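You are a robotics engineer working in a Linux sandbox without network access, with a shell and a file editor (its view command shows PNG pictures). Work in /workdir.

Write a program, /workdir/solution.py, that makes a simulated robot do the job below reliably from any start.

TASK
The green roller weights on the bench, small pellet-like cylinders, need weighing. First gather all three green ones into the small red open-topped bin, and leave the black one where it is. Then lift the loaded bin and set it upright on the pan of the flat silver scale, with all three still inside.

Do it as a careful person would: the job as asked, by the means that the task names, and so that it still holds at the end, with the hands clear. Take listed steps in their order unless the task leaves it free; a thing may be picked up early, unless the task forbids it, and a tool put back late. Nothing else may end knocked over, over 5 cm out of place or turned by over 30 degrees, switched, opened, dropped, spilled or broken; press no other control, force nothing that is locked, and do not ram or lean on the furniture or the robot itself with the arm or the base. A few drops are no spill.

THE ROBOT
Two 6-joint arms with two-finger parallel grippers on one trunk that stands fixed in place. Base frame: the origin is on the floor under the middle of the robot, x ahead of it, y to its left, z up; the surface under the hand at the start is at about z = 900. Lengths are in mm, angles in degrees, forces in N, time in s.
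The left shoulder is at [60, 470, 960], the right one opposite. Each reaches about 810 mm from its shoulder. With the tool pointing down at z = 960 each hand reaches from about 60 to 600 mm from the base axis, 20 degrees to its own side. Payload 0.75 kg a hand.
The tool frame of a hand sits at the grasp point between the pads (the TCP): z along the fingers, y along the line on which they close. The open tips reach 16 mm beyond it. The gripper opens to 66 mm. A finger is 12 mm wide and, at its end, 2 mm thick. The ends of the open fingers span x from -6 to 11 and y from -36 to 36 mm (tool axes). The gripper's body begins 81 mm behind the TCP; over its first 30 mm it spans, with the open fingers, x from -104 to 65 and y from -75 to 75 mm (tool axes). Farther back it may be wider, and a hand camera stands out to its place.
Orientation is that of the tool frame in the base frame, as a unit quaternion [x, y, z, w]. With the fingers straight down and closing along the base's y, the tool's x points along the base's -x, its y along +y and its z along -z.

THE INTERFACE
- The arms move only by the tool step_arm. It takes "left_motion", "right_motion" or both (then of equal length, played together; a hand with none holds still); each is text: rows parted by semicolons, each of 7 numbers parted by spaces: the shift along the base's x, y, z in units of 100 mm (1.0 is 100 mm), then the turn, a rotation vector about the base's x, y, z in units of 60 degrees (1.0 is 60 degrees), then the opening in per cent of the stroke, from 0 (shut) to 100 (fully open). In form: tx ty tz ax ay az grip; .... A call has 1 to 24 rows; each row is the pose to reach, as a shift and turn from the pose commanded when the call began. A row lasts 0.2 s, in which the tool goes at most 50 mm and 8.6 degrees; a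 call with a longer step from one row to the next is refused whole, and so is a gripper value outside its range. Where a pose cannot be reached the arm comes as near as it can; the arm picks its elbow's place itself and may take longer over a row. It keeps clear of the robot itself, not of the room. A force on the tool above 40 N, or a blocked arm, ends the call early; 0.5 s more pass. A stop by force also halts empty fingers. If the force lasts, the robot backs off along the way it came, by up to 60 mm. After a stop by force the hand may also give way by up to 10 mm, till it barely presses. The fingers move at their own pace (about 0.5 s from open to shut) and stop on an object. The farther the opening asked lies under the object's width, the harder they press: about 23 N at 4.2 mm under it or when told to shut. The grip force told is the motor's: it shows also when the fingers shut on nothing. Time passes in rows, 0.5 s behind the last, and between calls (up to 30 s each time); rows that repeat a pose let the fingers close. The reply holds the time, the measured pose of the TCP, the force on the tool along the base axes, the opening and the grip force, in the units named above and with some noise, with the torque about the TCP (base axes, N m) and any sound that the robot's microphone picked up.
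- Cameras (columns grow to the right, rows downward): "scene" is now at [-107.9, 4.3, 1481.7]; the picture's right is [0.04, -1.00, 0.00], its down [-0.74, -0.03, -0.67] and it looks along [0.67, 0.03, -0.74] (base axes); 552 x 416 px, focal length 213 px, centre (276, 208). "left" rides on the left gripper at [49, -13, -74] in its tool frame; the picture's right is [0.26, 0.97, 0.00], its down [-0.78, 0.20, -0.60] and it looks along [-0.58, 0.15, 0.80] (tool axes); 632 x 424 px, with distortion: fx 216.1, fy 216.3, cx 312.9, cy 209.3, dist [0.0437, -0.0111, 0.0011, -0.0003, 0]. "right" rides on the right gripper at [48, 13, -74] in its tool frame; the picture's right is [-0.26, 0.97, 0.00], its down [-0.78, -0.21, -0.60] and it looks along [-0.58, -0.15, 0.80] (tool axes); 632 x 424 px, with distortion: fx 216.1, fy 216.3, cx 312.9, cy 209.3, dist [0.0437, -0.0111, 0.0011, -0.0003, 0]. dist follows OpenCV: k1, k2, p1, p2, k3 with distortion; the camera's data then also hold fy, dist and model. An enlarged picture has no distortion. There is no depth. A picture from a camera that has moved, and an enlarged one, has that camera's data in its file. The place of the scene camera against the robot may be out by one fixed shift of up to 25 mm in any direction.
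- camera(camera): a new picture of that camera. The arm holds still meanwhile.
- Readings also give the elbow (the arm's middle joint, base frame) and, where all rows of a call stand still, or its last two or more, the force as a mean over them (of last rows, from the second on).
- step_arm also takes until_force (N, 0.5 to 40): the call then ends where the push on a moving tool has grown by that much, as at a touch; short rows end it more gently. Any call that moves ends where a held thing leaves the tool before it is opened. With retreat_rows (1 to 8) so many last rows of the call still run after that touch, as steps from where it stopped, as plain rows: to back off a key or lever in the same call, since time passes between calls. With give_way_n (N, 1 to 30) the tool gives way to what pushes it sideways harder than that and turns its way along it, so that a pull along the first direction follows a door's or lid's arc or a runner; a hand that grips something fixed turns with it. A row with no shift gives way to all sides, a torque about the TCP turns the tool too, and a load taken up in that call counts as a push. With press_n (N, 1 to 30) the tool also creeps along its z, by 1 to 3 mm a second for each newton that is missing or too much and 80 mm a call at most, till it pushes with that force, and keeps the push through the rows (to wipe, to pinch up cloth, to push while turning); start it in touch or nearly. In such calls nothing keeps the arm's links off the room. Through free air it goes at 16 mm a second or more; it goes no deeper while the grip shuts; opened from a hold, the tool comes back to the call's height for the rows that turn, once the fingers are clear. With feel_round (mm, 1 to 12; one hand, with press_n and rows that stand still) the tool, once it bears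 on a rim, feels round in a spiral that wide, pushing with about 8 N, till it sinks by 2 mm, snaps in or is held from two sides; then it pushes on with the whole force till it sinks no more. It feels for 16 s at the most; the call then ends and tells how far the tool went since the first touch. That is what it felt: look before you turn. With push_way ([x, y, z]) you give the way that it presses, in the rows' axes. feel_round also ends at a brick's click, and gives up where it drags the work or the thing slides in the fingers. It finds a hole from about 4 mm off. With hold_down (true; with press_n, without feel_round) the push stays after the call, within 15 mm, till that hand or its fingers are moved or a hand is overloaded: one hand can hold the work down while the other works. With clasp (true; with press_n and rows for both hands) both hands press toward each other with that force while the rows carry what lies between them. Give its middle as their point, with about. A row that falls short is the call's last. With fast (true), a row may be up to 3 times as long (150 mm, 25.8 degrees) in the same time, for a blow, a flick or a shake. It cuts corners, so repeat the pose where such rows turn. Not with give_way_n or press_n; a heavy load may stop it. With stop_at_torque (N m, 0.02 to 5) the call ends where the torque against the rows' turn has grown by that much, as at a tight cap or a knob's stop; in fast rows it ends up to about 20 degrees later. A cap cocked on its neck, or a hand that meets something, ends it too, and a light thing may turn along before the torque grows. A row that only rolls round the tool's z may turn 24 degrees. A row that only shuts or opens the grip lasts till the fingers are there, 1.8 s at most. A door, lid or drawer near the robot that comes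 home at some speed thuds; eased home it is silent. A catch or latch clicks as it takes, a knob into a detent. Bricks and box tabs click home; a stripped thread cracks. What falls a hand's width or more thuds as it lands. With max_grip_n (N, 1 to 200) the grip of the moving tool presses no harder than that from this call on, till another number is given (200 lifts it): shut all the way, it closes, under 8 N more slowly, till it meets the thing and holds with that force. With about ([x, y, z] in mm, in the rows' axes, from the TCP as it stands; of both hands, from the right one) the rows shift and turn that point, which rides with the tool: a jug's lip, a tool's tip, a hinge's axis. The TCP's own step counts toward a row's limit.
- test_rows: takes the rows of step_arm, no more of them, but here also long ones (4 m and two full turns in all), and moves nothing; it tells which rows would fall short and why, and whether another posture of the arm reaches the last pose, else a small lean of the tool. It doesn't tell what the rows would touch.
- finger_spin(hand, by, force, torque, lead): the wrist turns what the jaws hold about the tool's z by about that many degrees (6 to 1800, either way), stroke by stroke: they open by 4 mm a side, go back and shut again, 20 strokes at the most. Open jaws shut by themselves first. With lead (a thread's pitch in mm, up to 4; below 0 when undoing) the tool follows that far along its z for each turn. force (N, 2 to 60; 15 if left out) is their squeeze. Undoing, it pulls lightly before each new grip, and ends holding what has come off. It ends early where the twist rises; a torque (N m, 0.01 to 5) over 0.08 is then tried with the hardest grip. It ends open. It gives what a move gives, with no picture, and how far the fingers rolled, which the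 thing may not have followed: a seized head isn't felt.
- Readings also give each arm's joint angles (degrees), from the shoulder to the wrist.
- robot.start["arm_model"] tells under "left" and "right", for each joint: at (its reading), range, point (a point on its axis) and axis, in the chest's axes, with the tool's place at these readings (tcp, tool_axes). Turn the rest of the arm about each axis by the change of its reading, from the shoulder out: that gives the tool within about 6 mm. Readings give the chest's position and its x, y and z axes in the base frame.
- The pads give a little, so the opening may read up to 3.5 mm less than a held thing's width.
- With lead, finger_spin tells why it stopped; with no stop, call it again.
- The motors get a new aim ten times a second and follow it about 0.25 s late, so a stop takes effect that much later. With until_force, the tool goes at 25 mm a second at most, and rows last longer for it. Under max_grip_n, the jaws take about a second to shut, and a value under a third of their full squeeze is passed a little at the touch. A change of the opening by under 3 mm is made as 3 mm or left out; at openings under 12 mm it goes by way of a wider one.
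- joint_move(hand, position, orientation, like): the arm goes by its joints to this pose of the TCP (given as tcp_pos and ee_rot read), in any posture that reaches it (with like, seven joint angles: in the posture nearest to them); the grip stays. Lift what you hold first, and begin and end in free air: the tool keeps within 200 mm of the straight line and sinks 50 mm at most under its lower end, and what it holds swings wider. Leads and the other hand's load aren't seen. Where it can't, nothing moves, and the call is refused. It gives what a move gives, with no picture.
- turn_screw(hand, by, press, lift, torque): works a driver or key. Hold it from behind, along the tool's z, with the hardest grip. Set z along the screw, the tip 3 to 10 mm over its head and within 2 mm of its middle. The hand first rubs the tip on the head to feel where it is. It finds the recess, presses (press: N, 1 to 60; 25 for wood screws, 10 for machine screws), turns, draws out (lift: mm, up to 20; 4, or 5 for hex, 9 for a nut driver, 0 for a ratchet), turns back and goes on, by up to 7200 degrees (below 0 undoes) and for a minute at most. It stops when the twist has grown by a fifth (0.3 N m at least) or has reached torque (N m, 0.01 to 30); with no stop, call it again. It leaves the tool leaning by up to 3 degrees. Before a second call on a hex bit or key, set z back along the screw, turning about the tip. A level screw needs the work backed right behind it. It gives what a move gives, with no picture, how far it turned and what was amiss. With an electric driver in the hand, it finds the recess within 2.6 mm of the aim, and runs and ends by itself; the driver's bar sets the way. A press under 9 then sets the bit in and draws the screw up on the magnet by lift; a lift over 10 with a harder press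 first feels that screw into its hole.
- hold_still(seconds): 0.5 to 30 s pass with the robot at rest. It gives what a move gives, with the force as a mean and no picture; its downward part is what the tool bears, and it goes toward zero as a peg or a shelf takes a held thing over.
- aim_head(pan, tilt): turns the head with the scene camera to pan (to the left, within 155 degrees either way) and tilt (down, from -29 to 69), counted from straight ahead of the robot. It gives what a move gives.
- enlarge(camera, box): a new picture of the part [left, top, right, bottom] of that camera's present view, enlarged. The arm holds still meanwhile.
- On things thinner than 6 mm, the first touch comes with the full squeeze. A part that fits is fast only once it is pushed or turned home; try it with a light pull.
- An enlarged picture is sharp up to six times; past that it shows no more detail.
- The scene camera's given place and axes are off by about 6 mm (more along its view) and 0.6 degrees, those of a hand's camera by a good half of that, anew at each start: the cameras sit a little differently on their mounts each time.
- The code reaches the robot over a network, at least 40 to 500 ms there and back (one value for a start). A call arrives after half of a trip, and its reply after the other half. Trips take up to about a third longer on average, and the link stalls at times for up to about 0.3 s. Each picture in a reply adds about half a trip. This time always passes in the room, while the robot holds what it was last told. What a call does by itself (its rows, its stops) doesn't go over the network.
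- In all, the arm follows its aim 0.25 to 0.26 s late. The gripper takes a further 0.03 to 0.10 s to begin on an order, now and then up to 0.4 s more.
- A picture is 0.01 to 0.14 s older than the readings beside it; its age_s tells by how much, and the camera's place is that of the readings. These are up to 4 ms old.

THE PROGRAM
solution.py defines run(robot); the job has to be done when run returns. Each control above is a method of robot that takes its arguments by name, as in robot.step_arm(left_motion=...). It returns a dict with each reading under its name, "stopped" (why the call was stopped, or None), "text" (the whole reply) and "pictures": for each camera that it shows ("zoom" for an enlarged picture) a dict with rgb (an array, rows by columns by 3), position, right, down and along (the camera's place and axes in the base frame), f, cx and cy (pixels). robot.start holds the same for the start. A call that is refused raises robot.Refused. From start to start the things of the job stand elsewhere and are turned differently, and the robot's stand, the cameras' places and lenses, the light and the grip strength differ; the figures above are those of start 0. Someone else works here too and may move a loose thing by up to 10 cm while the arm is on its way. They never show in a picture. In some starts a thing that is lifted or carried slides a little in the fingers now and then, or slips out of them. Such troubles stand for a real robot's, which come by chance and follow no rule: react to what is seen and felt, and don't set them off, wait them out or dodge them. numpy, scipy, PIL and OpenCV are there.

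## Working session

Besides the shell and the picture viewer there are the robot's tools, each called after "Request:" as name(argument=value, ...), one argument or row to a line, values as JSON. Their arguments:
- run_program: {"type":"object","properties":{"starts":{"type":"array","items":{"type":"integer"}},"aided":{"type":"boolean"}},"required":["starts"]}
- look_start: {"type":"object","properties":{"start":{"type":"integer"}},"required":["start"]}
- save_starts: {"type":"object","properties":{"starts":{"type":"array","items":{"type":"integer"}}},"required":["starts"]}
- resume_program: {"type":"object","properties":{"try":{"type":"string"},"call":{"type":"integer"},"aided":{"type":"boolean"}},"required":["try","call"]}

Start 0 reads:
time_s: 0.0
left_tcp_pos: [259.6, 130.6, 1138.1]
left_ee_rot: [0.0, 1.0, 0.005, -0.003]
left_contact_force: [0.0, 0.1, 0.7]
left_ft_torque: [0.0, 0.04, 0.01]
left_grip_width: 66.0
left_grasp_force: 0.0
left_joint angles: [59.5, 10.1, 0.0, 61.9, 0.0, 108.8, 59.5]
left_elbow: [115.9, 374.2, 1245.0]
right_tcp_pos: [268.5, -110.0, 1138.5]
right_ee_rot: [-0.001, 1.0, -0.004, -0.003]
right_contact_force: [0.1, -0.3, 1.0]
right_ft_torque: [-0.02, -0.02, -0.04]
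right_grip_width: 66.0
right_grasp_force: 0.0
right_joint angles: [59.9, 15.4, 0.0, 54.1, 0.1, 111.1, 59.8]
right_elbow: [129.1, -350.9, 1233.1]
chest position: [0.0, 0.2, 959.7]
chest axes: [[1.0, 0.0, 0.0], [0.0, 1.0, 0.0], [0.0, 0.0, 1.0]]
head pan, tilt: [2.5, 48.1]
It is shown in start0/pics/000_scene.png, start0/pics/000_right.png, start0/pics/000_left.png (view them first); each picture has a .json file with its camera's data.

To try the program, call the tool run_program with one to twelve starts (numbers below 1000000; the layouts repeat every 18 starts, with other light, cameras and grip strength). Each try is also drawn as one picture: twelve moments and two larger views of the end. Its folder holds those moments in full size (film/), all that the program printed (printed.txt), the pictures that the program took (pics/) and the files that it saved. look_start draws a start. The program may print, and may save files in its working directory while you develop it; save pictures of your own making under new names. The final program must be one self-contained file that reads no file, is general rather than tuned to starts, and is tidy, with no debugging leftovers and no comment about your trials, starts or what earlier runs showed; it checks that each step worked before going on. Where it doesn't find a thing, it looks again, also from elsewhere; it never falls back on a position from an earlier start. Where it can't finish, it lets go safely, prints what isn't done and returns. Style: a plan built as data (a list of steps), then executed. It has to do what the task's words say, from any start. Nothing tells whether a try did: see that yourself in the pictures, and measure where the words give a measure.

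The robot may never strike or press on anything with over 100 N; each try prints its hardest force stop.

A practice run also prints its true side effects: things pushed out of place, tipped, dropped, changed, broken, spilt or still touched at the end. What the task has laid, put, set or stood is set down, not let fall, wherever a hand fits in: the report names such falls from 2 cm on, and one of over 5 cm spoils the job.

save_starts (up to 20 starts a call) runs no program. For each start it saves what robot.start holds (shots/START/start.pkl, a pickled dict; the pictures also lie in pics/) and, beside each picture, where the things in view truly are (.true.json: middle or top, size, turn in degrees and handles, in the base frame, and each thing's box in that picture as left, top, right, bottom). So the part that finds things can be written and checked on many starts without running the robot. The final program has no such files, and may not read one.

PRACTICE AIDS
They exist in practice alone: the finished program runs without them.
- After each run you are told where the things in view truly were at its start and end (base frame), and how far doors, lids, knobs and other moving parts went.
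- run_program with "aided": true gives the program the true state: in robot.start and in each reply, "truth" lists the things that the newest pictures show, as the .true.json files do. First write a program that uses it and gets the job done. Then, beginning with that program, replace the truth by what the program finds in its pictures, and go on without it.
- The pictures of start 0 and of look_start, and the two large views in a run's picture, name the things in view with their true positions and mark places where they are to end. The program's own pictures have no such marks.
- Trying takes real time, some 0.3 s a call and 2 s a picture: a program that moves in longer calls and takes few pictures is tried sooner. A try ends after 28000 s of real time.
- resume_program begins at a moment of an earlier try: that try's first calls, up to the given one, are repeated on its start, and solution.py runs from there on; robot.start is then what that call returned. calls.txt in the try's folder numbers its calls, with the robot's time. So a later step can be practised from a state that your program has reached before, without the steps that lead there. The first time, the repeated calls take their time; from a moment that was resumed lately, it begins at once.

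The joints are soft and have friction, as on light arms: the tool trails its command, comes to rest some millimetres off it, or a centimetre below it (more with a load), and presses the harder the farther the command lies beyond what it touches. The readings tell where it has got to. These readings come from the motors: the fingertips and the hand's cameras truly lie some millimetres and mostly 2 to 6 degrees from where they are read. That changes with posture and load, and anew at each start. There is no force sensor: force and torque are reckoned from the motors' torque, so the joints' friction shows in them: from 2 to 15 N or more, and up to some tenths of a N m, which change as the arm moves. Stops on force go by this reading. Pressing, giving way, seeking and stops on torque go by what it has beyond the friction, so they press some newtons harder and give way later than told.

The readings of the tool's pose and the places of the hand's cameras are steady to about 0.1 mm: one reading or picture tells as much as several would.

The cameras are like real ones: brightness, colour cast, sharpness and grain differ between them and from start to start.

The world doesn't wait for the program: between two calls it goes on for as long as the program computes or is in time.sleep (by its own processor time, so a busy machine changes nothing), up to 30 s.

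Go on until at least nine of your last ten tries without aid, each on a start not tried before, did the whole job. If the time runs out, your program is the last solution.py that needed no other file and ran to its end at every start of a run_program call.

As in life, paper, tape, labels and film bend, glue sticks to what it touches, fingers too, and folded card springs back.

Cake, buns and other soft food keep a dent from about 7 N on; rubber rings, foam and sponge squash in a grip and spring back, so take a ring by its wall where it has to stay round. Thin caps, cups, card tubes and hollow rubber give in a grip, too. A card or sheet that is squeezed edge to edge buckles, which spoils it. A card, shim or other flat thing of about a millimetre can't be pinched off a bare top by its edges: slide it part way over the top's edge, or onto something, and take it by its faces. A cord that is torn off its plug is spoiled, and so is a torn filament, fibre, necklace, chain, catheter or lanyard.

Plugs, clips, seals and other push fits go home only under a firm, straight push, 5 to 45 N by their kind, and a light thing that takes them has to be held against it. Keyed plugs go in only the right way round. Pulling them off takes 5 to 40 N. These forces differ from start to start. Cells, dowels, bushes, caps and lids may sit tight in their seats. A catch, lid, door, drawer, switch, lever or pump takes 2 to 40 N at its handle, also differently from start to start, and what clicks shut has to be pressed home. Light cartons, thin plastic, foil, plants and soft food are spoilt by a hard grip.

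```bash
cd /workdir; ls -laR . | head -50; cat start0/pics/*.json; nproc; python3 -V; pip list 2>/dev/null | head -50
```

```text
.:
total 16
drwxr-xr-x  4 agent agent 4096 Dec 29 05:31 .
drwxr-xr-x 22 root  root  4096 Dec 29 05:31 ..
drwxr-xr-x  2 agent agent 4096 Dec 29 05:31 pics
drwxr-xr-x  3 agent agent 4096 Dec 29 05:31 start0

./pics:
total 8
drwxr-xr-x 2 agent agent 4096 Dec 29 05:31 .
drwxr-xr-x 4 agent agent 4096 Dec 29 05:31 ..

./start0:
total 12
drwxr-xr-x 3 agent agent 4096 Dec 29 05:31 .
drwxr-xr-x 4 agent agent 4096 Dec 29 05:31 ..
drwxr-xr-x 2 agent agent 4096 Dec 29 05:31 pics

./start0/pics:
total 1004
drwxr-xr-x 2 agent agent   4096 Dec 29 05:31 .
drwxr-xr-x 3 agent agent   4096 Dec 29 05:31 ..
-rw-r--r-- 1 agent agent    273 Jan  1  1970 000_left.json
-rw-r--r-- 1 agent agent 311142 Jan  1  1970 000_left.png
-rw-r--r-- 1 agent agent    275 Jan  1  1970 000_right.json
-rw-r--r-- 1 agent agent 336874 Jan  1  1970 000_right.png
-rw-r--r-- 1 agent agent    193 Jan  1  1970 000_scene.json
-rw-r--r-- 1 agent agent 353481 Jan  1  1970 000_scene.png
{"position": [211.4, 116.2, 1212.1], "right": [-0.255, 0.9669, 0.0113], "down": [0.7792, 0.1985, 0.5945], "along": [0.5727, 0.1603, -0.804], "f": 216.1, "cx": 312.9, "cy": 209.3, "fy": 216.3, "dist": [0.0437, -0.0111, 0.0011, -0.0003, 0], "model": "radial", "age_s": 0.033}{"position": [220.3, -96.4, 1212.6], "right": [0.2558, 0.9667, -0.0115], "down": [0.7792, -0.1992, 0.5943], "along": [0.5722, -0.161, -0.8042], "f": 216.1, "cx": 312.9, "cy": 209.3, "fy": 216.3, "dist": [0.0437, -0.0111, 0.0011, -0.0003, 0], "model": "radial", "age_s": 0.04}{"position": [-107.9, 4.3, 1481.7], "right": [0.0439, -0.999, 0.0], "down": [-0.744, -0.0327, -0.6674], "along": [0.6667, 0.0293, -0.7447], "f": 213.0, "cx": 276.0, "cy": 208.0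, "age_s": 0.043}2
Python 3.13.15
```

View /workdir/start0/pics/000_scene.png

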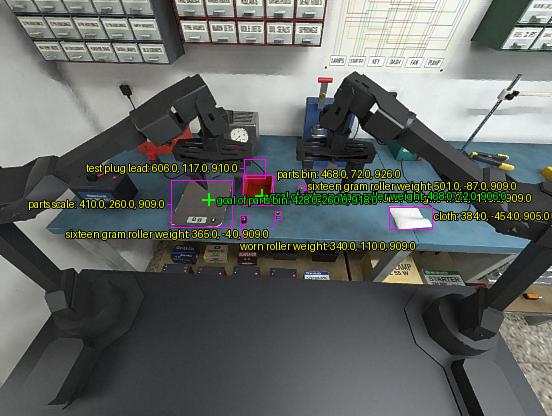

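View /workdir/start0/pics/000_right.png

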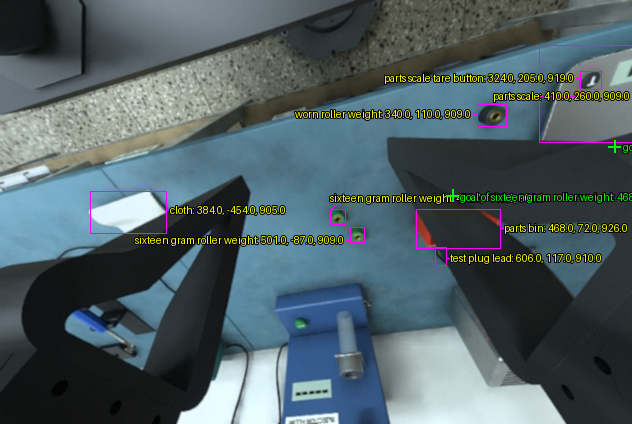

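View /workdir/start0/pics/000_left.png

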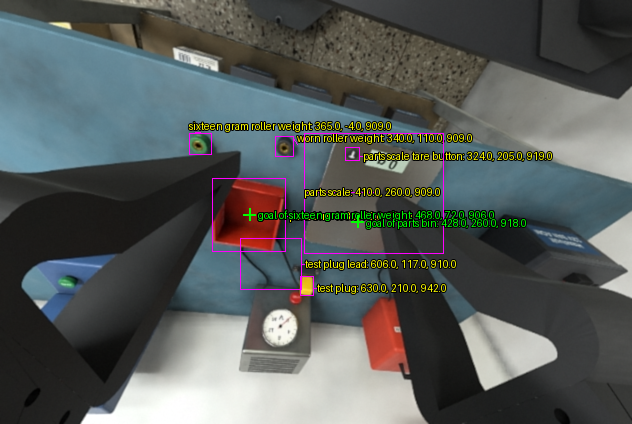

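Request:
save_starts(
  starts=[0,1,2,3,4,5,6,7,8,9,10,11,12,13,14,15,16,17],
)

```text
shots/0: start.pkl, pics/000_scene.true.json, pics/000_right.true.json, pics/000_left.true.json
shots/1: start.pkl, pics/000_scene.true.json, pics/000_right.true.json, pics/000_left.true.json
shots/2: start.pkl, pics/000_scene.true.json, pics/000_right.true.json, pics/000_left.true.json
shots/3: start.pkl, pics/000_scene.true.json, pics/000_right.true.json, pics/000_left.true.json
shots/4: start.pkl, pics/000_scene.true.json, pics/000_right.true.json, pics/000_left.true.json
shots/5: start.pkl, pics/000_scene.true.json, pics/000_right.true.json, pics/000_left.true.json
shots/6: start.pkl, pics/000_scene.true.json, pics/000_right.true.json, pics/000_left.true.json
shots/7: start.pkl, pics/000_scene.true.json, pics/000_right.true.json, pics/000_left.true.json
shots/8: start.pkl, pics/000_scene.true.json, pics/000_right.true.json, pics/000_left.true.json
shots/9: start.pkl, pics/000_scene.true.json, pics/000_right.true.json, pics/000_left.true.json
shots/10: start.pkl, pics/000_scene.true.json, pics/000_right.true.json, pics/000_left.true.json
shots/11: start.pkl, pics/000_scene.true.json, pics/000_right.true.json, pics/000_left.true.json
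shots/12: start.pkl, pics/000_scene.true.json, pics/000_right.true.json, pics/000_left.true.json
shots/13: start.pkl, pics/000_scene.true.json, pics/000_right.true.json, pics/000_left.true.json
shots/14: start.pkl, pics/000_scene.true.json, pics/000_right.true.json, pics/000_left.true.json
shots/15: start.pkl, pics/000_scene.true.json, pics/000_right.true.json, pics/000_left.true.json
shots/16: start.pkl, pics/000_scene.true.json, pics/000_right.true.json, pics/000_left.true.json
shots/17: start.pkl, pics/000_scene.true.json, pics/000_right.true.json, pics/000_left.true.json
```

```bash
cd /workdir; ls shots/0 shots/0/pics; cat shots/0/pics/000_scene.true.json; echo; python3 -c "
import pickle,pprint
d=pickle.load(open('shots/0/start.pkl','rb'))
for k,v in d.items():
    if k=='pictures':
        for c,p in v.items(): print(c,{a:(b if a!='rgb' else b.shape) for a,b in p.items()})
    else: print(k, ':', v)
"; python3 -c "
import numpy,scipy,cv2,PIL;print(numpy.__version__,scipy.__version__,cv2.__version__,PIL.__version__)
import matplotlib"
```

```text
shots/0:
pics
start.pkl

shots/0/pics:
000_left.json
000_left.png
000_left.true.json
000_right.json
000_right.png
000_right.true.json
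000_scene.json
000_scene.png
000_scene.true.json
{"time_s": 0.0, "things": [{"name": "sixteen gram roller weight", "centre": [452.0, -115.0, 909.0], "size": [23.0, 23.0, 18.0], "yaw": 143.0, "tilt": 0, "foot_top_z": [900.0, 918.0], "box": [306, 194, 313, 202]}, {"name": "parts bin", "centre": [468.0, 72.0, 926.0], "size": [100.0, 105.0, 52.0], "yaw": -91.0, "tilt": 0, "foot_top_z": [900.0, 952.0], "box": [243, 175, 273, 205]}, {"name": "sixteen gram roller weight", "centre": [365.0, -4.0, 909.0], "size": [23.0, 23.0, 18.0], "yaw": -86.0, "tilt": 0, "foot_top_z": [900.0, 918.0], "box": [275, 211, 281, 219]}, {"name": "sixteen gram roller weight", "centre": [501.0, -87.0, 909.0], "size": [23.0, 23.0, 18.0], "yaw": 48.0, "tilt": 0, "foot_top_z": [900.0, 918.0], "box": [298, 185, 304, 192]}, {"name": "parts scale pan", "top": [428.0, 260.0, 918.0], "size": [146.0, 140.0], "yaw": -90.0}, {"name": "parts scale tare button", "centre": [324.0, 205.0, 919.0], "handles": [[324.0, 205.0, 921.0]], "moves": "slides", "axis": [0.0, 0.0, -1.0], "now": -0.0, "shut_open": [0.0, 2.0]}, {"name": "worn roller weight", "centre": [340.0, 110.0, 909.0], "size": [23.0, 23.0, 18.0], "yaw": 90.0, "tilt": 0, "foot_top_z": [900.0, 918.0], "box": [240, 215, 247, 224]}, {"name": "parts scale", "centre": [410.0, 260.0, 909.0], "size": [170.0, 220.0, 18.0], "yaw": -90.0, "tilt": 0, "foot_top_z": [900.0, 918.0], "box": [171, 180, 232, 227]}, {"name": "test plug lead", "centre": [606.0, 117.0, 910.0], "corners": [[538.0, 113.0, 903.0], [584.0, 61.0, 903.0], [708.0, 120.0, 914.0], [630.0, 196.0, 950.0]], "top_z": 950.0, "box": [244, 159, 265, 178]}, {"name": "test plug", "centre": [630.0, 210.0, 942.0], "size": [24.0, 20.0, 34.0], "yaw": 90.0, "tilt": 0, "foot_top_z": [925.0, 960.0]}, {"name": "cloth", "centre":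 [384.0, -454.0, 905.0], "corners": [[329.0, -402.0, 903.0], [332.0, -500.0, 919.0], [425.0, -503.0, 901.0], [427.0, -397.0, 904.0]], "top_z": 925.0, "own_corners": [[425.0, -503.0, 901.0], [428.0, -497.0, 902.0], [431.0, -493.0, 903.0], [424.0, -497.0, 906.0]], "lies_open": 0.29, "box": [389, 207, 432, 229]}]}
stopped : None
text : time_s: 0.0
left_tcp_pos: [259.6, 130.6, 1138.1]
left_ee_rot: [0.0, 1.0, 0.005, -0.003]
left_contact_force: [0.0, 0.1, 0.7]
left_ft_torque: [0.0, 0.04, 0.01]
left_grip_width: 66.0
left_grasp_force: 0.0
left_joint angles: [59.5, 10.1, 0.0, 61.9, 0.0, 108.8, 59.5]
left_elbow: [115.9, 374.2, 1245.0]
right_tcp_pos: [268.5, -110.0, 1138.5]
right_ee_rot: [-0.001, 1.0, -0.004, -0.003]
right_contact_force: [0.1, -0.3, 1.0]
right_ft_torque: [-0.02, -0.02, -0.04]
right_grip_width: 66.0
right_grasp_force: 0.0
right_joint angles: [59.9, 15.4, 0.0, 54.1, 0.1, 111.1, 59.8]
right_elbow: [129.1, -350.9, 1233.1]
chest position: [0.0, 0.2, 959.7]
chest axes: [[1.0, 0.0, 0.0], [0.0, 1.0, 0.0], [0.0, 0.0, 1.0]]
head pan, tilt: [2.5, 48.1]
time_s : 0.0
left_tcp_pos : [259.6, 130.6, 1138.1]
left_ee_rot : [0.0, 1.0, 0.005, -0.003]
left_contact_force : [0.0, 0.1, 0.7]
left_ft_torque : [0.0, 0.04, 0.01]
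left_grip_width : 66.0
left_grasp_force : 0.0
left_joint angles : [59.5, 10.1, 0.0, 61.9, 0.0, 108.8, 59.5]
left_elbow : [115.9, 374.2, 1245.0]
right_tcp_pos : [268.5, -110.0, 1138.5]
right_ee_rot : [-0.001, 1.0, -0.004, -0.003]
right_contact_force : [0.1, -0.3, 1.0]
right_ft_torque : [-0.02, -0.02, -0.04]
right_grip_width : 66.0
right_grasp_force : 0.0
right_joint angles : [59.9, 15.4, 0.0, 54.1, 0.1, 111.1, 59.8]
right_elbow : [129.1, -350.9, 1233.1]
chest position : [0.0, 0.2, 959.7]
chest axes : [[1.0, 0.0, 0.0], [0.0, 1.0, 0.0], [0.0, 0.0, 1.0]]
head pan, tilt : [2.5, 48.1]
scene {'position': array([-107.9,    4.3, 1481.7]), 'right': array([ 0.0439, -0.999 ,  0.    ]), 'down': array([-0.744 , -0.0327, -0.6674]), 'along': array([ 0.6667,  0.0293, -0.7447]), 'f': 213.0, 'cx': 276.0, 'cy': 208.0, 'age_s': 0.043, 'rgb': (416, 552, 3)}
right {'position': array([ 220.3,  -96.4, 1212.6]), 'right': array([ 0.2558,  0.9667, -0.0115]), 'down': array([ 0.7792, -0.1992,  0.5943]), 'along': array([ 0.5722, -0.161 , -0.8042]), 'f': 216.1, 'cx': 312.9, 'cy': 209.3, 'fy': 216.3, 'dist': array([ 0.0437, -0.0111,  0.0011, -0.0003,  0.    ]), 'model': 'radial', 'age_s': 0.04, 'rgb': (424, 632, 3)}
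left {'position': array([ 211.4,  116.2, 1212.1]), 'right': array([-0.255 ,  0.9669,  0.0113]), 'down': array([0.7792, 0.1985, 0.5945]), 'along': array([ 0.5727,  0.1603, -0.804 ]), 'f': 216.1, 'cx': 312.9, 'cy': 209.3, 'fy': 216.3, 'dist': array([ 0.0437, -0.0111,  0.0011, -0.0003,  0.    ]), 'model': 'radial', 'age_s': 0.033, 'rgb': (424, 632, 3)}
arm_model : {'left': {'at': [59.55, 10.09, 0.0, 61.88, -0.02, 108.77, 59.49], 'range': [[-175.0, 175.0], [-104.0, 70.0], [0.0, 0.0], [2.0, 178.0], [-175.0, 175.0], [-105.0, 126.0], [-175.0, 175.0]], 'point': [[60.0, 470.0, -48.1], [60.0, 470.0, 0.0], [60.0, 470.0, 0.0], [116.3, 374.2, 284.9], [212.7, 210.2, 346.9], [260.9, 128.3, 377.8], [260.3, 129.4, 273.1]], 'axis': [[0.0, 0.0, -1.0], [0.862, 0.5068, 0.0], [0.0, 0.0, 0.0], [0.862, 0.5068, 0.0], [-0.4819, 0.8197, -0.3096], [0.862, 0.5069, 0.0003], [0.0062, -0.0112, 0.9999]], 'slides': [False, False, False, False, False, False, False], 'tcp': [259.8, 130.5, 178.1], 'tool_axes': [[-1.0, 0.0001, 0.0055], [0.0001, 0.9999, 0.0112], [-0.0054, 0.0112, -0.9999]]}, 'right': {'at': [59.9, 15.44, 0.0, 54.1, 0.08, 111.12, 59.83], 'range': [[-175.0, 175.0], [-104.0, 70.0], [0.0, 0.0], [2.0, 178.0], [-175.0, 175.0], [-105.0, 126.0], [-175.0, 175.0]], 'point': [[60.0, -470.0, -48.1], [60.0, -470.0, 0.0], [60.0, -470.0, 0.0], [128.8, -351.2, 273.3], [222.8, -189.1, 343.2], [269.8, -108.1, 378.2], [269.1, -109.0, 273.5]], 'axis': [[0.0, 0.0, 1.0], [-0.8652, 0.5014, 0.0], [0.0, 0.0, 0.0], [-0.8652, 0.5014, 0.0], [0.4698, 0.8106, 0.3496], [-0.8654, 0.501, 0.0013], [-0.0068, -0.0093, -0.9999]], 'slides': [False, False, False, False, False, False, False], 'tcp': [268.5, -109.9, 178.5], 'tool_axes': [[-1.0, -0.0009, 0.006], [-0.001, 1.0, -0.0093], [-0.006, -0.0093, -0.9999]]}}
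2.3.5 1.16.1 4.12.0 12.3.0Traceback (most recent call last):
  File "<string>", line 3, in <module>
    import matplotlib
ModuleNotFoundError: No module named 'matplotlib'
```

```bash
cd /workdir; python3 -c "
import json,glob,pickle
for s in range(18):
    T={}
    L=[]
    for c in ['scene','left','right']:
        for t in json.load(open(f'shots/{s}/pics/000_{c}.true.json'))['things']:
            k=(t['name'],tuple(t.get('centre',t.get('top'))))
            T[k]=t
    d=pickle.load(open(f'shots/{s}/start.pkl','rb'))
    print('---',s,d['left_tcp_pos'],d['right_tcp_pos'],d['chest position'],d['head pan, tilt'],d['pictures']['scene']['position'],d['pictures']['scene']['f'],d['pictures']['left']['f'])
    for k in sorted(T):
        t=T[k]
        print('   ',k[0],k[1],t.get('size'),t.get('yaw'),t.get('tilt'))
"
cat > montage.py <<'E'
import sys,cv2,numpy as np
def montage(files,out,cols=3,scale=1.0):
    ims=[cv2.imread(f) if isinstance(f,str) else f for f in files]
    h=max(i.shape[0] for i in ims);w=max(i.shape[1] for i in ims)
    rows=(len(ims)+cols-1)//cols
    M=np.zeros((rows*h,cols*w,3),np.uint8)
    for k,i in enumerate(ims):
        M[k//cols*h:k//cols*h+i.shape[0],k%cols*w:k%cols*w+i.shape[1]]=i
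    if scale!=1: M=cv2.resize(M,None,fx=scale,fy=scale,interpolation=cv2.INTER_AREA if scale<1 else cv2.INTER_CUBIC)
    cv2.imwrite(out,M)
if __name__=='__main__':
    montage(sys.argv[4:],sys.argv[1],int(sys.argv[2]),float(sys.argv[3]))
E
python3 montage.py m1.png 3 1 $(for i in 0 1 2 3 4 5 6 7 8; do echo shots/$i/pics/000_scene.png; done)
python3 montage.py m2.png 3 1 $(for i in 9 10 11 12 13 14 15 16 17; do echo shots/$i/pics/000_scene.png; done)
```

```text
--- 0 [259.6, 130.6, 1138.1] [268.5, -110.0, 1138.5] [0.0, 0.2, 959.7] [2.5, 48.1] [-107.9    4.3 1481.7] 213.0 216.1
    cloth (384.0, -454.0, 905.0) None None None
    parts bin (468.0, 72.0, 926.0) [100.0, 105.0, 52.0] -91.0 0
    parts scale (410.0, 260.0, 909.0) [170.0, 220.0, 18.0] -90.0 0
    parts scale pan (428.0, 260.0, 918.0) [146.0, 140.0] -90.0 None
    parts scale tare button (324.0, 205.0, 919.0) None None None
    sixteen gram roller weight (365.0, -4.0, 909.0) [23.0, 23.0, 18.0] -86.0 0
    sixteen gram roller weight (452.0, -115.0, 909.0) [23.0, 23.0, 18.0] 143.0 0
    sixteen gram roller weight (501.0, -87.0, 909.0) [23.0, 23.0, 18.0] 48.0 0
    test plug (630.0, 210.0, 942.0) [24.0, 20.0, 34.0] 90.0 0
    test plug lead (606.0, 117.0, 910.0) None None None
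    worn roller weight (340.0, 110.0, 909.0) [23.0, 23.0, 18.0] 90.0 0
--- 1 [278.6, 82.8, 1138.1] [261.1, -126.2, 1138.5] [0.0, -0.1, 960.0] [3.0, 54.9] [-117.2    4.7 1470.5] 270.8 216.1
    parts bin (466.0, 38.0, 926.0) [100.0, 105.0, 52.0] 166.0 0
    parts scale (410.0, 210.0, 909.0) [170.0, 220.0, 18.0] -90.0 0
    parts scale pan (428.0, 210.0, 918.0) [146.0, 140.0] -90.0 None
    parts scale tare button (324.0, 155.0, 919.0) None None None
    sixteen gram roller weight (373.0, -151.0, 909.0) [23.0, 23.0, 18.0] 179.0 0
    sixteen gram roller weight (505.0, -153.0, 909.0) [23.0, 23.0, 18.0] 81.0 0
    sixteen gram roller weight (575.0, -68.0, 909.0) [23.0, 23.0, 18.0] 59.0 0
    test plug (630.0, 160.0, 942.0) [24.0, 20.0, 34.0] 90.0 0
    test plug lead (606.0, 67.0, 910.0) None None None
    worn roller weight (340.0, 60.0, 909.0) [23.0, 23.0, 18.0] 90.0 0
--- 2 [261.1, 128.1, 1139.0] [280.0, -76.6, 1137.5] [-0.0, -0.0, 960.1] [12.7, 53.3] [-117.    20.2 1473.1] 231.9 216.1
    cloth (384.0, -404.0, 905.0) None None None
    parts bin (458.0, 53.0, 926.0) [100.0, 105.0, 52.0] -23.0 0
    parts scale (410.0, 310.0, 909.0) [170.0, 220.0, 18.0] -90.0 0
    parts scale pan (428.0, 310.0, 918.0) [146.0, 140.0] -90.0 None
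    parts scale tare button (324.0, 255.0, 919.0) None None None
    sixteen gram roller weight (329.0, 70.0, 909.0) [23.0, 23.0, 18.0] 4.0 0
    sixteen gram roller weight (364.0, -64.0, 909.0) [23.0, 23.0, 18.0] 91.0 0
    sixteen gram roller weight (453.0, -49.0, 909.0) [23.0, 23.0, 18.0] 90.0 0
    test plug (630.0, 260.0, 942.0) [24.0, 20.0, 34.0] 90.0 0
    test plug lead (606.0, 167.0, 910.0) None None None
    worn roller weight (340.0, 160.0, 909.0) [23.0, 23.0, 18.0] 90.0 0
--- 3 [264.9, 118.5, 1137.9] [248.5, -661.9, 1129.4] [-0.0, 0.0, 959.9] [10.2, 33.3] [ -94.1   20.3 1509.6] 232.3 216.1
    cloth (484.0, -504.0, 905.0) None None None
    parts bin (546.0, 45.0, 926.0) [100.0, 105.0, 52.0] 162.0 0
    parts scale (510.0, 210.0, 909.0) [170.0, 220.0, 18.0] -90.0 0
    parts scale pan (528.0, 210.0, 918.0) [146.0, 140.0] -90.0 None
    parts scale tare button (424.0, 155.0, 919.0) None None None
    sixteen gram roller weight (431.0, -105.0, 909.0) [23.0, 23.0, 18.0] 120.0 0
    sixteen gram roller weight (442.0, -199.0, 909.0) [23.0, 23.0, 18.0] -39.0 0
    sixteen gram roller weight (495.0, -129.0, 909.0) [23.0, 23.0, 18.0] 51.0 0
    solder reel (460.0, -952.0, 937.0) [115.0, 64.0, 74.0] -90.0 0
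    soldering iron lead (611.0, -627.0, 906.0) None None None
    worn roller weight (440.0, 60.0, 909.0) [23.0, 23.0, 18.0] 90.0 0
--- 4 [299.6, 189.5, 1139.0] [300.1, -469.8, 1158.1] [-0.1, 0.1, 960.0] [15.6, 53.4] [-118.2   24.8 1472.9] 231.5 216.1
    cloth (384.0, -404.0, 905.0) None None None
    parts bin (441.0, 107.0, 926.0) [100.0, 105.0, 52.0] 100.0 0
    parts scale (410.0, 310.0, 909.0) [170.0, 220.0, 18.0] -90.0 0
    parts scale pan (428.0, 310.0, 918.0) [146.0, 140.0] -90.0 None
    parts scale tare button (324.0, 255.0, 919.0) None None None
    sixteen gram roller weight (325.0, 1.0, 909.0) [23.0, 23.0, 18.0] 26.0 0
    sixteen gram roller weight (331.0, 62.0, 909.0) [23.0, 23.0, 18.0] -43.0 0
    sixteen gram roller weight (413.0, -124.0, 909.0) [23.0, 23.0, 18.0] 179.0 0
    soldering iron (597.0, -644.0, 940.0) [21.0, 195.0, 21.0] -90.0 23
    soldering iron lead (511.0, -528.0, 906.0) None None None
    test plug (630.0, 260.0, 942.0) [24.0, 20.0, 34.0] 90.0 0
    test plug lead (606.0, 167.0, 910.0) None None None
    worn roller weight (340.0, 160.0, 909.0) [23.0, 23.0, 18.0] 90.0 0
--- 5 [285.6, 209.7, 1139.1] [300.7, -470.1, 1157.8] [-0.0, 0.0, 959.8] [9.0, 35.2] [ -95.2   17.7 1505.8] 259.1 216.1
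    cloth (384.0, -354.0, 905.0) None None None
    parts bin (438.0, 209.0, 926.0) [100.0, 105.0, 52.0] 0.0 0
    parts scale (410.0, 360.0, 909.0) [170.0, 220.0, 18.0] -90.0 0
    parts scale pan (428.0, 360.0, 918.0) [146.0, 140.0] -90.0 None
    parts scale tare button (324.0, 305.0, 919.0) None None None
    sixteen gram roller weight (420.0, 22.0, 909.0) [23.0, 23.0, 18.0] 89.0 0
    sixteen gram roller weight (459.0, 2.0, 909.0) [23.0, 23.0, 18.0] 105.0 0
    sixteen gram roller weight (501.0, -35.0, 909.0) [23.0, 23.0, 18.0] -76.0 0
    solder reel (360.0, -802.0, 937.0) [115.0, 64.0, 74.0] -90.0 0
    soldering iron (597.0, -594.0, 940.0) [21.0, 195.0, 21.0] -90.0 23
    soldering iron lead (511.0, -478.0, 906.0) None None None
    test plug (630.0, 310.0, 942.0) [24.0, 20.0, 34.0] 90.0 0
    test plug lead (606.0, 217.0, 910.0) None None None
    wire splice in its holder (500.0, -770.0, 935.0) [165.0, 60.0, 70.0] -90.0 0
    worn roller weight (340.0, 210.0, 909.0) [23.0, 23.0, 18.0] 90.0 0
--- 6 [274.8, 94.8, 1137.2] [309.1, -172.5, 1138.9] [0.1, 0.1, 960.0] [-7.7, 48.8] [-109.4  -13.2 1480.6] 219.1 216.1
    parts bin (481.0, -20.0, 926.0) [100.0, 105.0, 52.0] -101.0 0
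    parts scale (460.0, 160.0, 909.0) [170.0, 220.0, 18.0] -90.0 0
    parts scale pan (478.0, 160.0, 918.0) [146.0, 140.0] -90.0 None
    parts scale tare button (374.0, 105.0, 919.0) None None None
    sixteen gram roller weight (380.0, -54.0, 909.0) [23.0, 23.0, 18.0] 49.0 0
    sixteen gram roller weight (436.0, -181.0, 909.0) [23.0, 23.0, 18.0] 39.0 0
    sixteen gram roller weight (552.0, -152.0, 909.0) [23.0, 23.0, 18.0] 75.0 0
    test plug lead (656.0, 17.0, 910.0) None None None
    worn roller weight (390.0, 10.0, 909.0) [23.0, 23.0, 18.0] 90.0 0
--- 7 [397.4, 470.6, 1135.1] [307.8, -175.1, 1138.3] [0.1, -0.1, 960.0] [6.8, 47.4] [-107.5   11.8 1483. ] 285.3 216.1
    charger mode dial (790.0, 330.0, 969.0) None None None
    charging plug (730.0, 380.0, 942.0) [24.0, 20.0, 34.0] 90.0 0
    charging plug lead (704.0, 288.0, 910.0) None None None
    first aid cabinet door (401.0, 656.0, 1530.0) None None None
    flat lead battery (520.0, 450.0, 959.0) [150.0, 86.0, 118.0] -90.0 0
    parts bin (651.0, -174.0, 926.0) [100.0, 105.0, 52.0] 112.0 0
    parts scale (510.0, 110.0, 909.0) [170.0, 220.0, 18.0] -90.0 0
    parts scale pan (528.0, 110.0, 918.0) [146.0, 140.0] -90.0 None
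    parts scale tare button (424.0, 55.0, 919.0) None None None
    sixteen gram roller weight (430.0, -163.0, 909.0) [23.0, 23.0, 18.0] -109.0 0
    sixteen gram roller weight (479.0, -79.0, 909.0) [23.0, 23.0, 18.0] -89.0 0
    sixteen gram roller weight (544.0, -53.0, 909.0) [23.0, 23.0, 18.0] -21.0 0
    worn roller weight (440.0, -40.0, 909.0) [23.0, 23.0, 18.0] 90.0 0
--- 8 [278.9, 80.8, 1137.3] [297.6, -191.4, 1160.5] [0.1, -0.0, 960.1] [-9.9, 48.7] [-110.   -17.  1480.6] 241.6 216.1
    cloth (384.0, -504.0, 905.0) None None None
    injector fuel head (735.0, -200.0, 1172.0) None None None
    parts bin (450.0, 42.0, 926.0) [100.0, 105.0, 52.0] 118.0 0
    parts scale (410.0, 210.0, 909.0) [170.0, 220.0, 18.0] -90.0 0
    parts scale pan (428.0, 210.0, 918.0) [146.0, 140.0] -90.0 None
    parts scale tare button (324.0, 155.0, 919.0) None None None
    sixteen gram roller weight (308.0, -103.0, 909.0) [23.0, 23.0, 18.0] -33.0 0
    sixteen gram roller weight (349.0, -199.0, 909.0) [23.0, 23.0, 18.0] 114.0 0
    sixteen gram roller weight (510.0, -197.0, 909.0) [23.0, 23.0, 18.0] -114.0 0
    test plug (630.0, 160.0, 942.0) [24.0, 20.0, 34.0] 90.0 0
    test plug lead (606.0, 67.0, 910.0) None None None
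    worn roller weight (340.0, 60.0, 909.0) [23.0, 23.0, 18.0] 90.0 0
--- 9 [273.8, 96.5, 1139.0] [294.3, -198.1, 1138.7] [0.1, 0.0, 959.9] [15.8, 39.6] [-102.    29.6 1497.2] 261.1 216.1
    cloth (434.0, -554.0, 905.0) None None None
    parts bin (515.0, -113.0, 926.0) [100.0, 105.0, 52.0] 0.0 0
    parts scale (460.0, 160.0, 909.0) [170.0, 220.0, 18.0] -90.0 0
    parts scale pan (478.0, 160.0, 918.0) [146.0, 140.0] -90.0 None
    parts scale tare button (374.0, 105.0, 919.0) None None None
    sixteen gram roller weight (384.0, -107.0, 909.0) [23.0, 23.0, 18.0] -6.0 0
    sixteen gram roller weight (395.0, -51.0, 909.0) [23.0, 23.0, 18.0] -11.0 0
    sixteen gram roller weight (613.0, -155.0, 909.0) [23.0, 23.0, 18.0] 27.0 0
    worn roller weight (390.0, 10.0, 909.0) [23.0, 23.0, 18.0] 90.0 0
--- 10 [278.2, 219.3, 1139.0] [300.8, -470.0, 1158.1] [-0.1, -0.1, 959.8] [21.2, 47.8] [-114.    36.  1482.3] 271.4 216.1
    cloth (384.0, -404.0, 905.0) None None None
    parts bin (438.0, 134.0, 926.0) [100.0, 105.0, 52.0] 55.0 0
    parts scale (410.0, 310.0, 909.0) [170.0, 220.0, 18.0] -90.0 0
    parts scale pan (428.0, 310.0, 918.0) [146.0, 140.0] -90.0 None
    parts scale tare button (324.0, 255.0, 919.0) None None None
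    sixteen gram roller weight (312.0, -109.0, 909.0) [23.0, 23.0, 18.0] -34.0 0
    sixteen gram roller weight (350.0, 9.0, 909.0) [23.0, 23.0, 18.0] 87.0 0
    sixteen gram roller weight (539.0, -57.0, 909.0) [23.0, 23.0, 18.0] -49.0 0
    soldering iron (597.0, -644.0, 940.0) [21.0, 195.0, 21.0] -90.0 23
    soldering iron lead (511.0, -528.0, 906.0) None None None
    test plug (630.0, 260.0, 942.0) [24.0, 20.0, 34.0] 90.0 0
    test plug lead (606.0, 167.0, 910.0) None None None
    worn roller weight (340.0, 160.0, 909.0) [23.0, 23.0, 18.0] 90.0 0
--- 11 [289.7, 204.3, 1139.1] [300.4, -470.4, 1158.3] [-0.1, -0.0, 960.2] [8.4, 44.8] [-104.7   15.2 1487.6] 268.2 216.1
    cloth (434.0, -354.0, 905.0) None None None
    parts bin (549.0, 78.0, 926.0) [100.0, 105.0, 52.0] -43.0 0
    parts scale (460.0, 360.0, 909.0) [170.0, 220.0, 18.0] -90.0 0
    parts scale pan (478.0, 360.0, 918.0) [146.0, 140.0] -90.0 None
    parts scale tare button (374.0, 305.0, 919.0) None None None
    sixteen gram roller weight (352.0, 66.0, 909.0) [23.0, 23.0, 18.0] -94.0 0
    sixteen gram roller weight (398.0, 114.0, 909.0) [23.0, 23.0, 18.0] 1.0 0
    sixteen gram roller weight (407.0, 72.0, 909.0) [23.0, 23.0, 18.0] -118.0 0
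    solder reel (410.0, -802.0, 937.0) [115.0, 64.0, 74.0] -90.0 0
    soldering iron (647.0, -594.0, 940.0) [21.0, 195.0, 21.0] -90.0 23
    soldering iron lead (561.0, -478.0, 906.0) None None None
    test plug (680.0, 310.0, 942.0) [24.0, 20.0, 34.0] 90.0 0
    test plug lead (656.0, 217.0, 910.0) None None None
    worn roller weight (390.0, 210.0, 909.0) [23.0, 23.0, 18.0] 90.0 0
--- 12 [263.6, 122.4, 1138.5] [283.8, -62.0, 1137.2] [-0.0, 0.1, 959.9] [6.8, 52.5] [-114.2   11.  1474.2] 232.5 216.1
    parts bin (463.0, 88.0, 926.0) [100.0, 105.0, 52.0] -104.0 0
    parts scale (410.0, 260.0, 909.0) [170.0, 220.0, 18.0] -90.0 0
    parts scale pan (428.0, 260.0, 918.0) [146.0, 140.0] -90.0 None
    parts scale tare button (324.0, 205.0, 919.0) None None None
    sixteen gram roller weight (388.0, -73.0, 909.0) [23.0, 23.0, 18.0] -7.0 0
    sixteen gram roller weight (388.0, -27.0, 909.0) [23.0, 23.0, 18.0] -170.0 0
    sixteen gram roller weight (432.0, -122.0, 909.0) [23.0, 23.0, 18.0] 65.0 0
    test plug (630.0, 210.0, 942.0) [24.0, 20.0, 34.0] 90.0 0
    test plug lead (606.0, 117.0, 910.0) None None None
    worn roller weight (340.0, 110.0, 909.0) [23.0, 23.0, 18.0] 90.0 0
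--- 13 [277.4, 84.4, 1137.5] [305.6, -179.3, 1138.7] [-0.1, 0.0, 960.0] [4.8, 50.0] [-110.6    8.2 1478.5] 267.7 216.1
    cloth (384.0, -504.0, 905.0) None None None
    injector fuel head (735.0, -200.0, 1172.0) None None None
    injector test key (700.0, -300.0, 949.0) None None None
    parts bin (476.0, -86.0, 926.0) [100.0, 105.0, 52.0] -114.0 0
    parts scale (410.0, 210.0, 909.0) [170.0, 220.0, 18.0] -90.0 0
    parts scale pan (428.0, 210.0, 918.0) [146.0, 140.0] -90.0 None
    parts scale tare button (324.0, 155.0, 919.0) None None None
    sixteen gram roller weight (309.0, 6.0, 909.0) [23.0, 23.0, 18.0] -148.0 0
    sixteen gram roller weight (339.0, -79.0, 909.0) [23.0, 23.0, 18.0] -155.0 0
    sixteen gram roller weight (579.0, -103.0, 909.0) [23.0, 23.0, 18.0] 75.0 0
    test plug (630.0, 160.0, 942.0) [24.0, 20.0, 34.0] 90.0 0
    test plug lead (606.0, 67.0, 910.0) None None None
    worn roller weight (340.0, 60.0, 909.0) [23.0, 23.0, 18.0] 90.0 0
--- 14 [295.1, 197.1, 1139.3] [300.3, -470.0, 1158.7] [-0.1, 0.1, 960.0] [20.5, 39.6] [-104.9   38.2 1497.2] 260.0 216.1
    cloth (434.0, -404.0, 905.0) None None None
    parts bin (500.0, 136.0, 926.0) [100.0, 105.0, 52.0] -142.0 0
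    parts scale (460.0, 310.0, 909.0) [170.0, 220.0, 18.0] -90.0 0
    parts scale pan (478.0, 310.0, 918.0) [146.0, 140.0] -90.0 None
    parts scale tare button (374.0, 255.0, 919.0) None None None
    sixteen gram roller weight (388.0, 72.0, 909.0) [23.0, 23.0, 18.0] 21.0 0
    sixteen gram roller weight (466.0, -104.0, 909.0) [23.0, 23.0, 18.0] -169.0 0
    sixteen gram roller weight (513.0, -56.0, 909.0) [23.0, 23.0, 18.0] -141.0 0
    soldering iron (647.0, -644.0, 940.0) [21.0, 195.0, 21.0] -90.0 23
    soldering iron lead (561.0, -528.0, 906.0) None None None
    test plug (680.0, 260.0, 942.0) [24.0, 20.0, 34.0] 90.0 0
    test plug lead (656.0, 167.0, 910.0) None None None
    worn roller weight (390.0, 160.0, 909.0) [23.0, 23.0, 18.0] 90.0 0
--- 15 [297.6, 192.8, 1138.4] [280.6, -73.4, 1137.5] [0.1, 0.1, 960.0] [15.9, 39.2] [-101.8   29.9 1498. ] 253.3 216.1
    cloth (384.0, -404.0, 905.0) None None None
    parts bin (472.0, 93.0, 926.0) [100.0, 105.0, 52.0] -166.0 0
    parts scale (410.0, 310.0, 909.0) [170.0, 220.0, 18.0] -90.0 0
    parts scale pan (428.0, 310.0, 918.0) [146.0, 140.0] -90.0 None
    parts scale tare button (324.0, 255.0, 919.0) None None None
    sixteen gram roller weight (331.0, 81.0, 909.0) [23.0, 23.0, 18.0] -173.0 0
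    sixteen gram roller weight (426.0, -12.0, 909.0) [23.0, 23.0, 18.0] 139.0 0
    sixteen gram roller weight (510.0, -8.0, 909.0) [23.0, 23.0, 18.0] -69.0 0
    test plug (630.0, 260.0, 942.0) [24.0, 20.0, 34.0] 90.0 0
    test plug lead (606.0, 167.0, 910.0) None None None
    worn roller weight (340.0, 160.0, 909.0) [23.0, 23.0, 18.0] 90.0 0
--- 16 [303.8, 183.4, 1138.0] [272.6, -99.5, 1138.2] [0.0, -0.1, 959.8] [9.6, 38.3] [ -98.2   18.4 1499.7] 254.1 216.1
    parts bin (511.0, 90.0, 926.0) [100.0, 105.0, 52.0] -160.0 0
    parts scale (460.0, 260.0, 909.0) [170.0, 220.0, 18.0] -90.0 0
    parts scale pan (478.0, 260.0, 918.0) [146.0, 140.0] -90.0 None
    parts scale tare button (374.0, 205.0, 919.0) None None None
    sixteen gram roller weight (352.0, 9.0, 909.0) [23.0, 23.0, 18.0] -5.0 0
    sixteen gram roller weight (403.0, -66.0, 909.0) [23.0, 23.0, 18.0] 41.0 0
    sixteen gram roller weight (467.0, -125.0, 909.0) [23.0, 23.0, 18.0] 84.0 0
    test plug (680.0, 210.0, 942.0) [24.0, 20.0, 34.0] 90.0 0
    test plug lead (656.0, 117.0, 910.0) None None None
    worn roller weight (390.0, 110.0, 909.0) [23.0, 23.0, 18.0] 90.0 0
--- 17 [277.7, 85.6, 1138.0] [287.3, -207.0, 1139.0] [-0.1, 0.1, 960.0] [15.1, 40.1] [-102.1   28.3 1496.4] 242.2 216.1
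    cloth (434.0, -554.0, 905.0) None None None
    parts bin (478.0, -13.0, 926.0) [100.0, 105.0, 52.0] 8.0 0
    parts scale (460.0, 160.0, 909.0) [170.0, 220.0, 18.0] -90.0 0
    parts scale pan (478.0, 160.0, 918.0) [146.0, 140.0] -90.0 None
    parts scale tare button (374.0, 105.0, 919.0) None None None
    sixteen gram roller weight (397.0, -191.0, 909.0) [23.0, 23.0, 18.0] 49.0 0
    sixteen gram roller weight (451.0, -178.0, 909.0) [23.0, 23.0, 18.0] 46.0 0
    sixteen gram roller weight (559.0, -152.0, 909.0) [23.0, 23.0, 18.0] 142.0 0
    test plug lead (656.0, 17.0, 910.0) None None None
    worn roller weight (390.0, 10.0, 909.0) [23.0, 23.0, 18.0] 90.0 0
```

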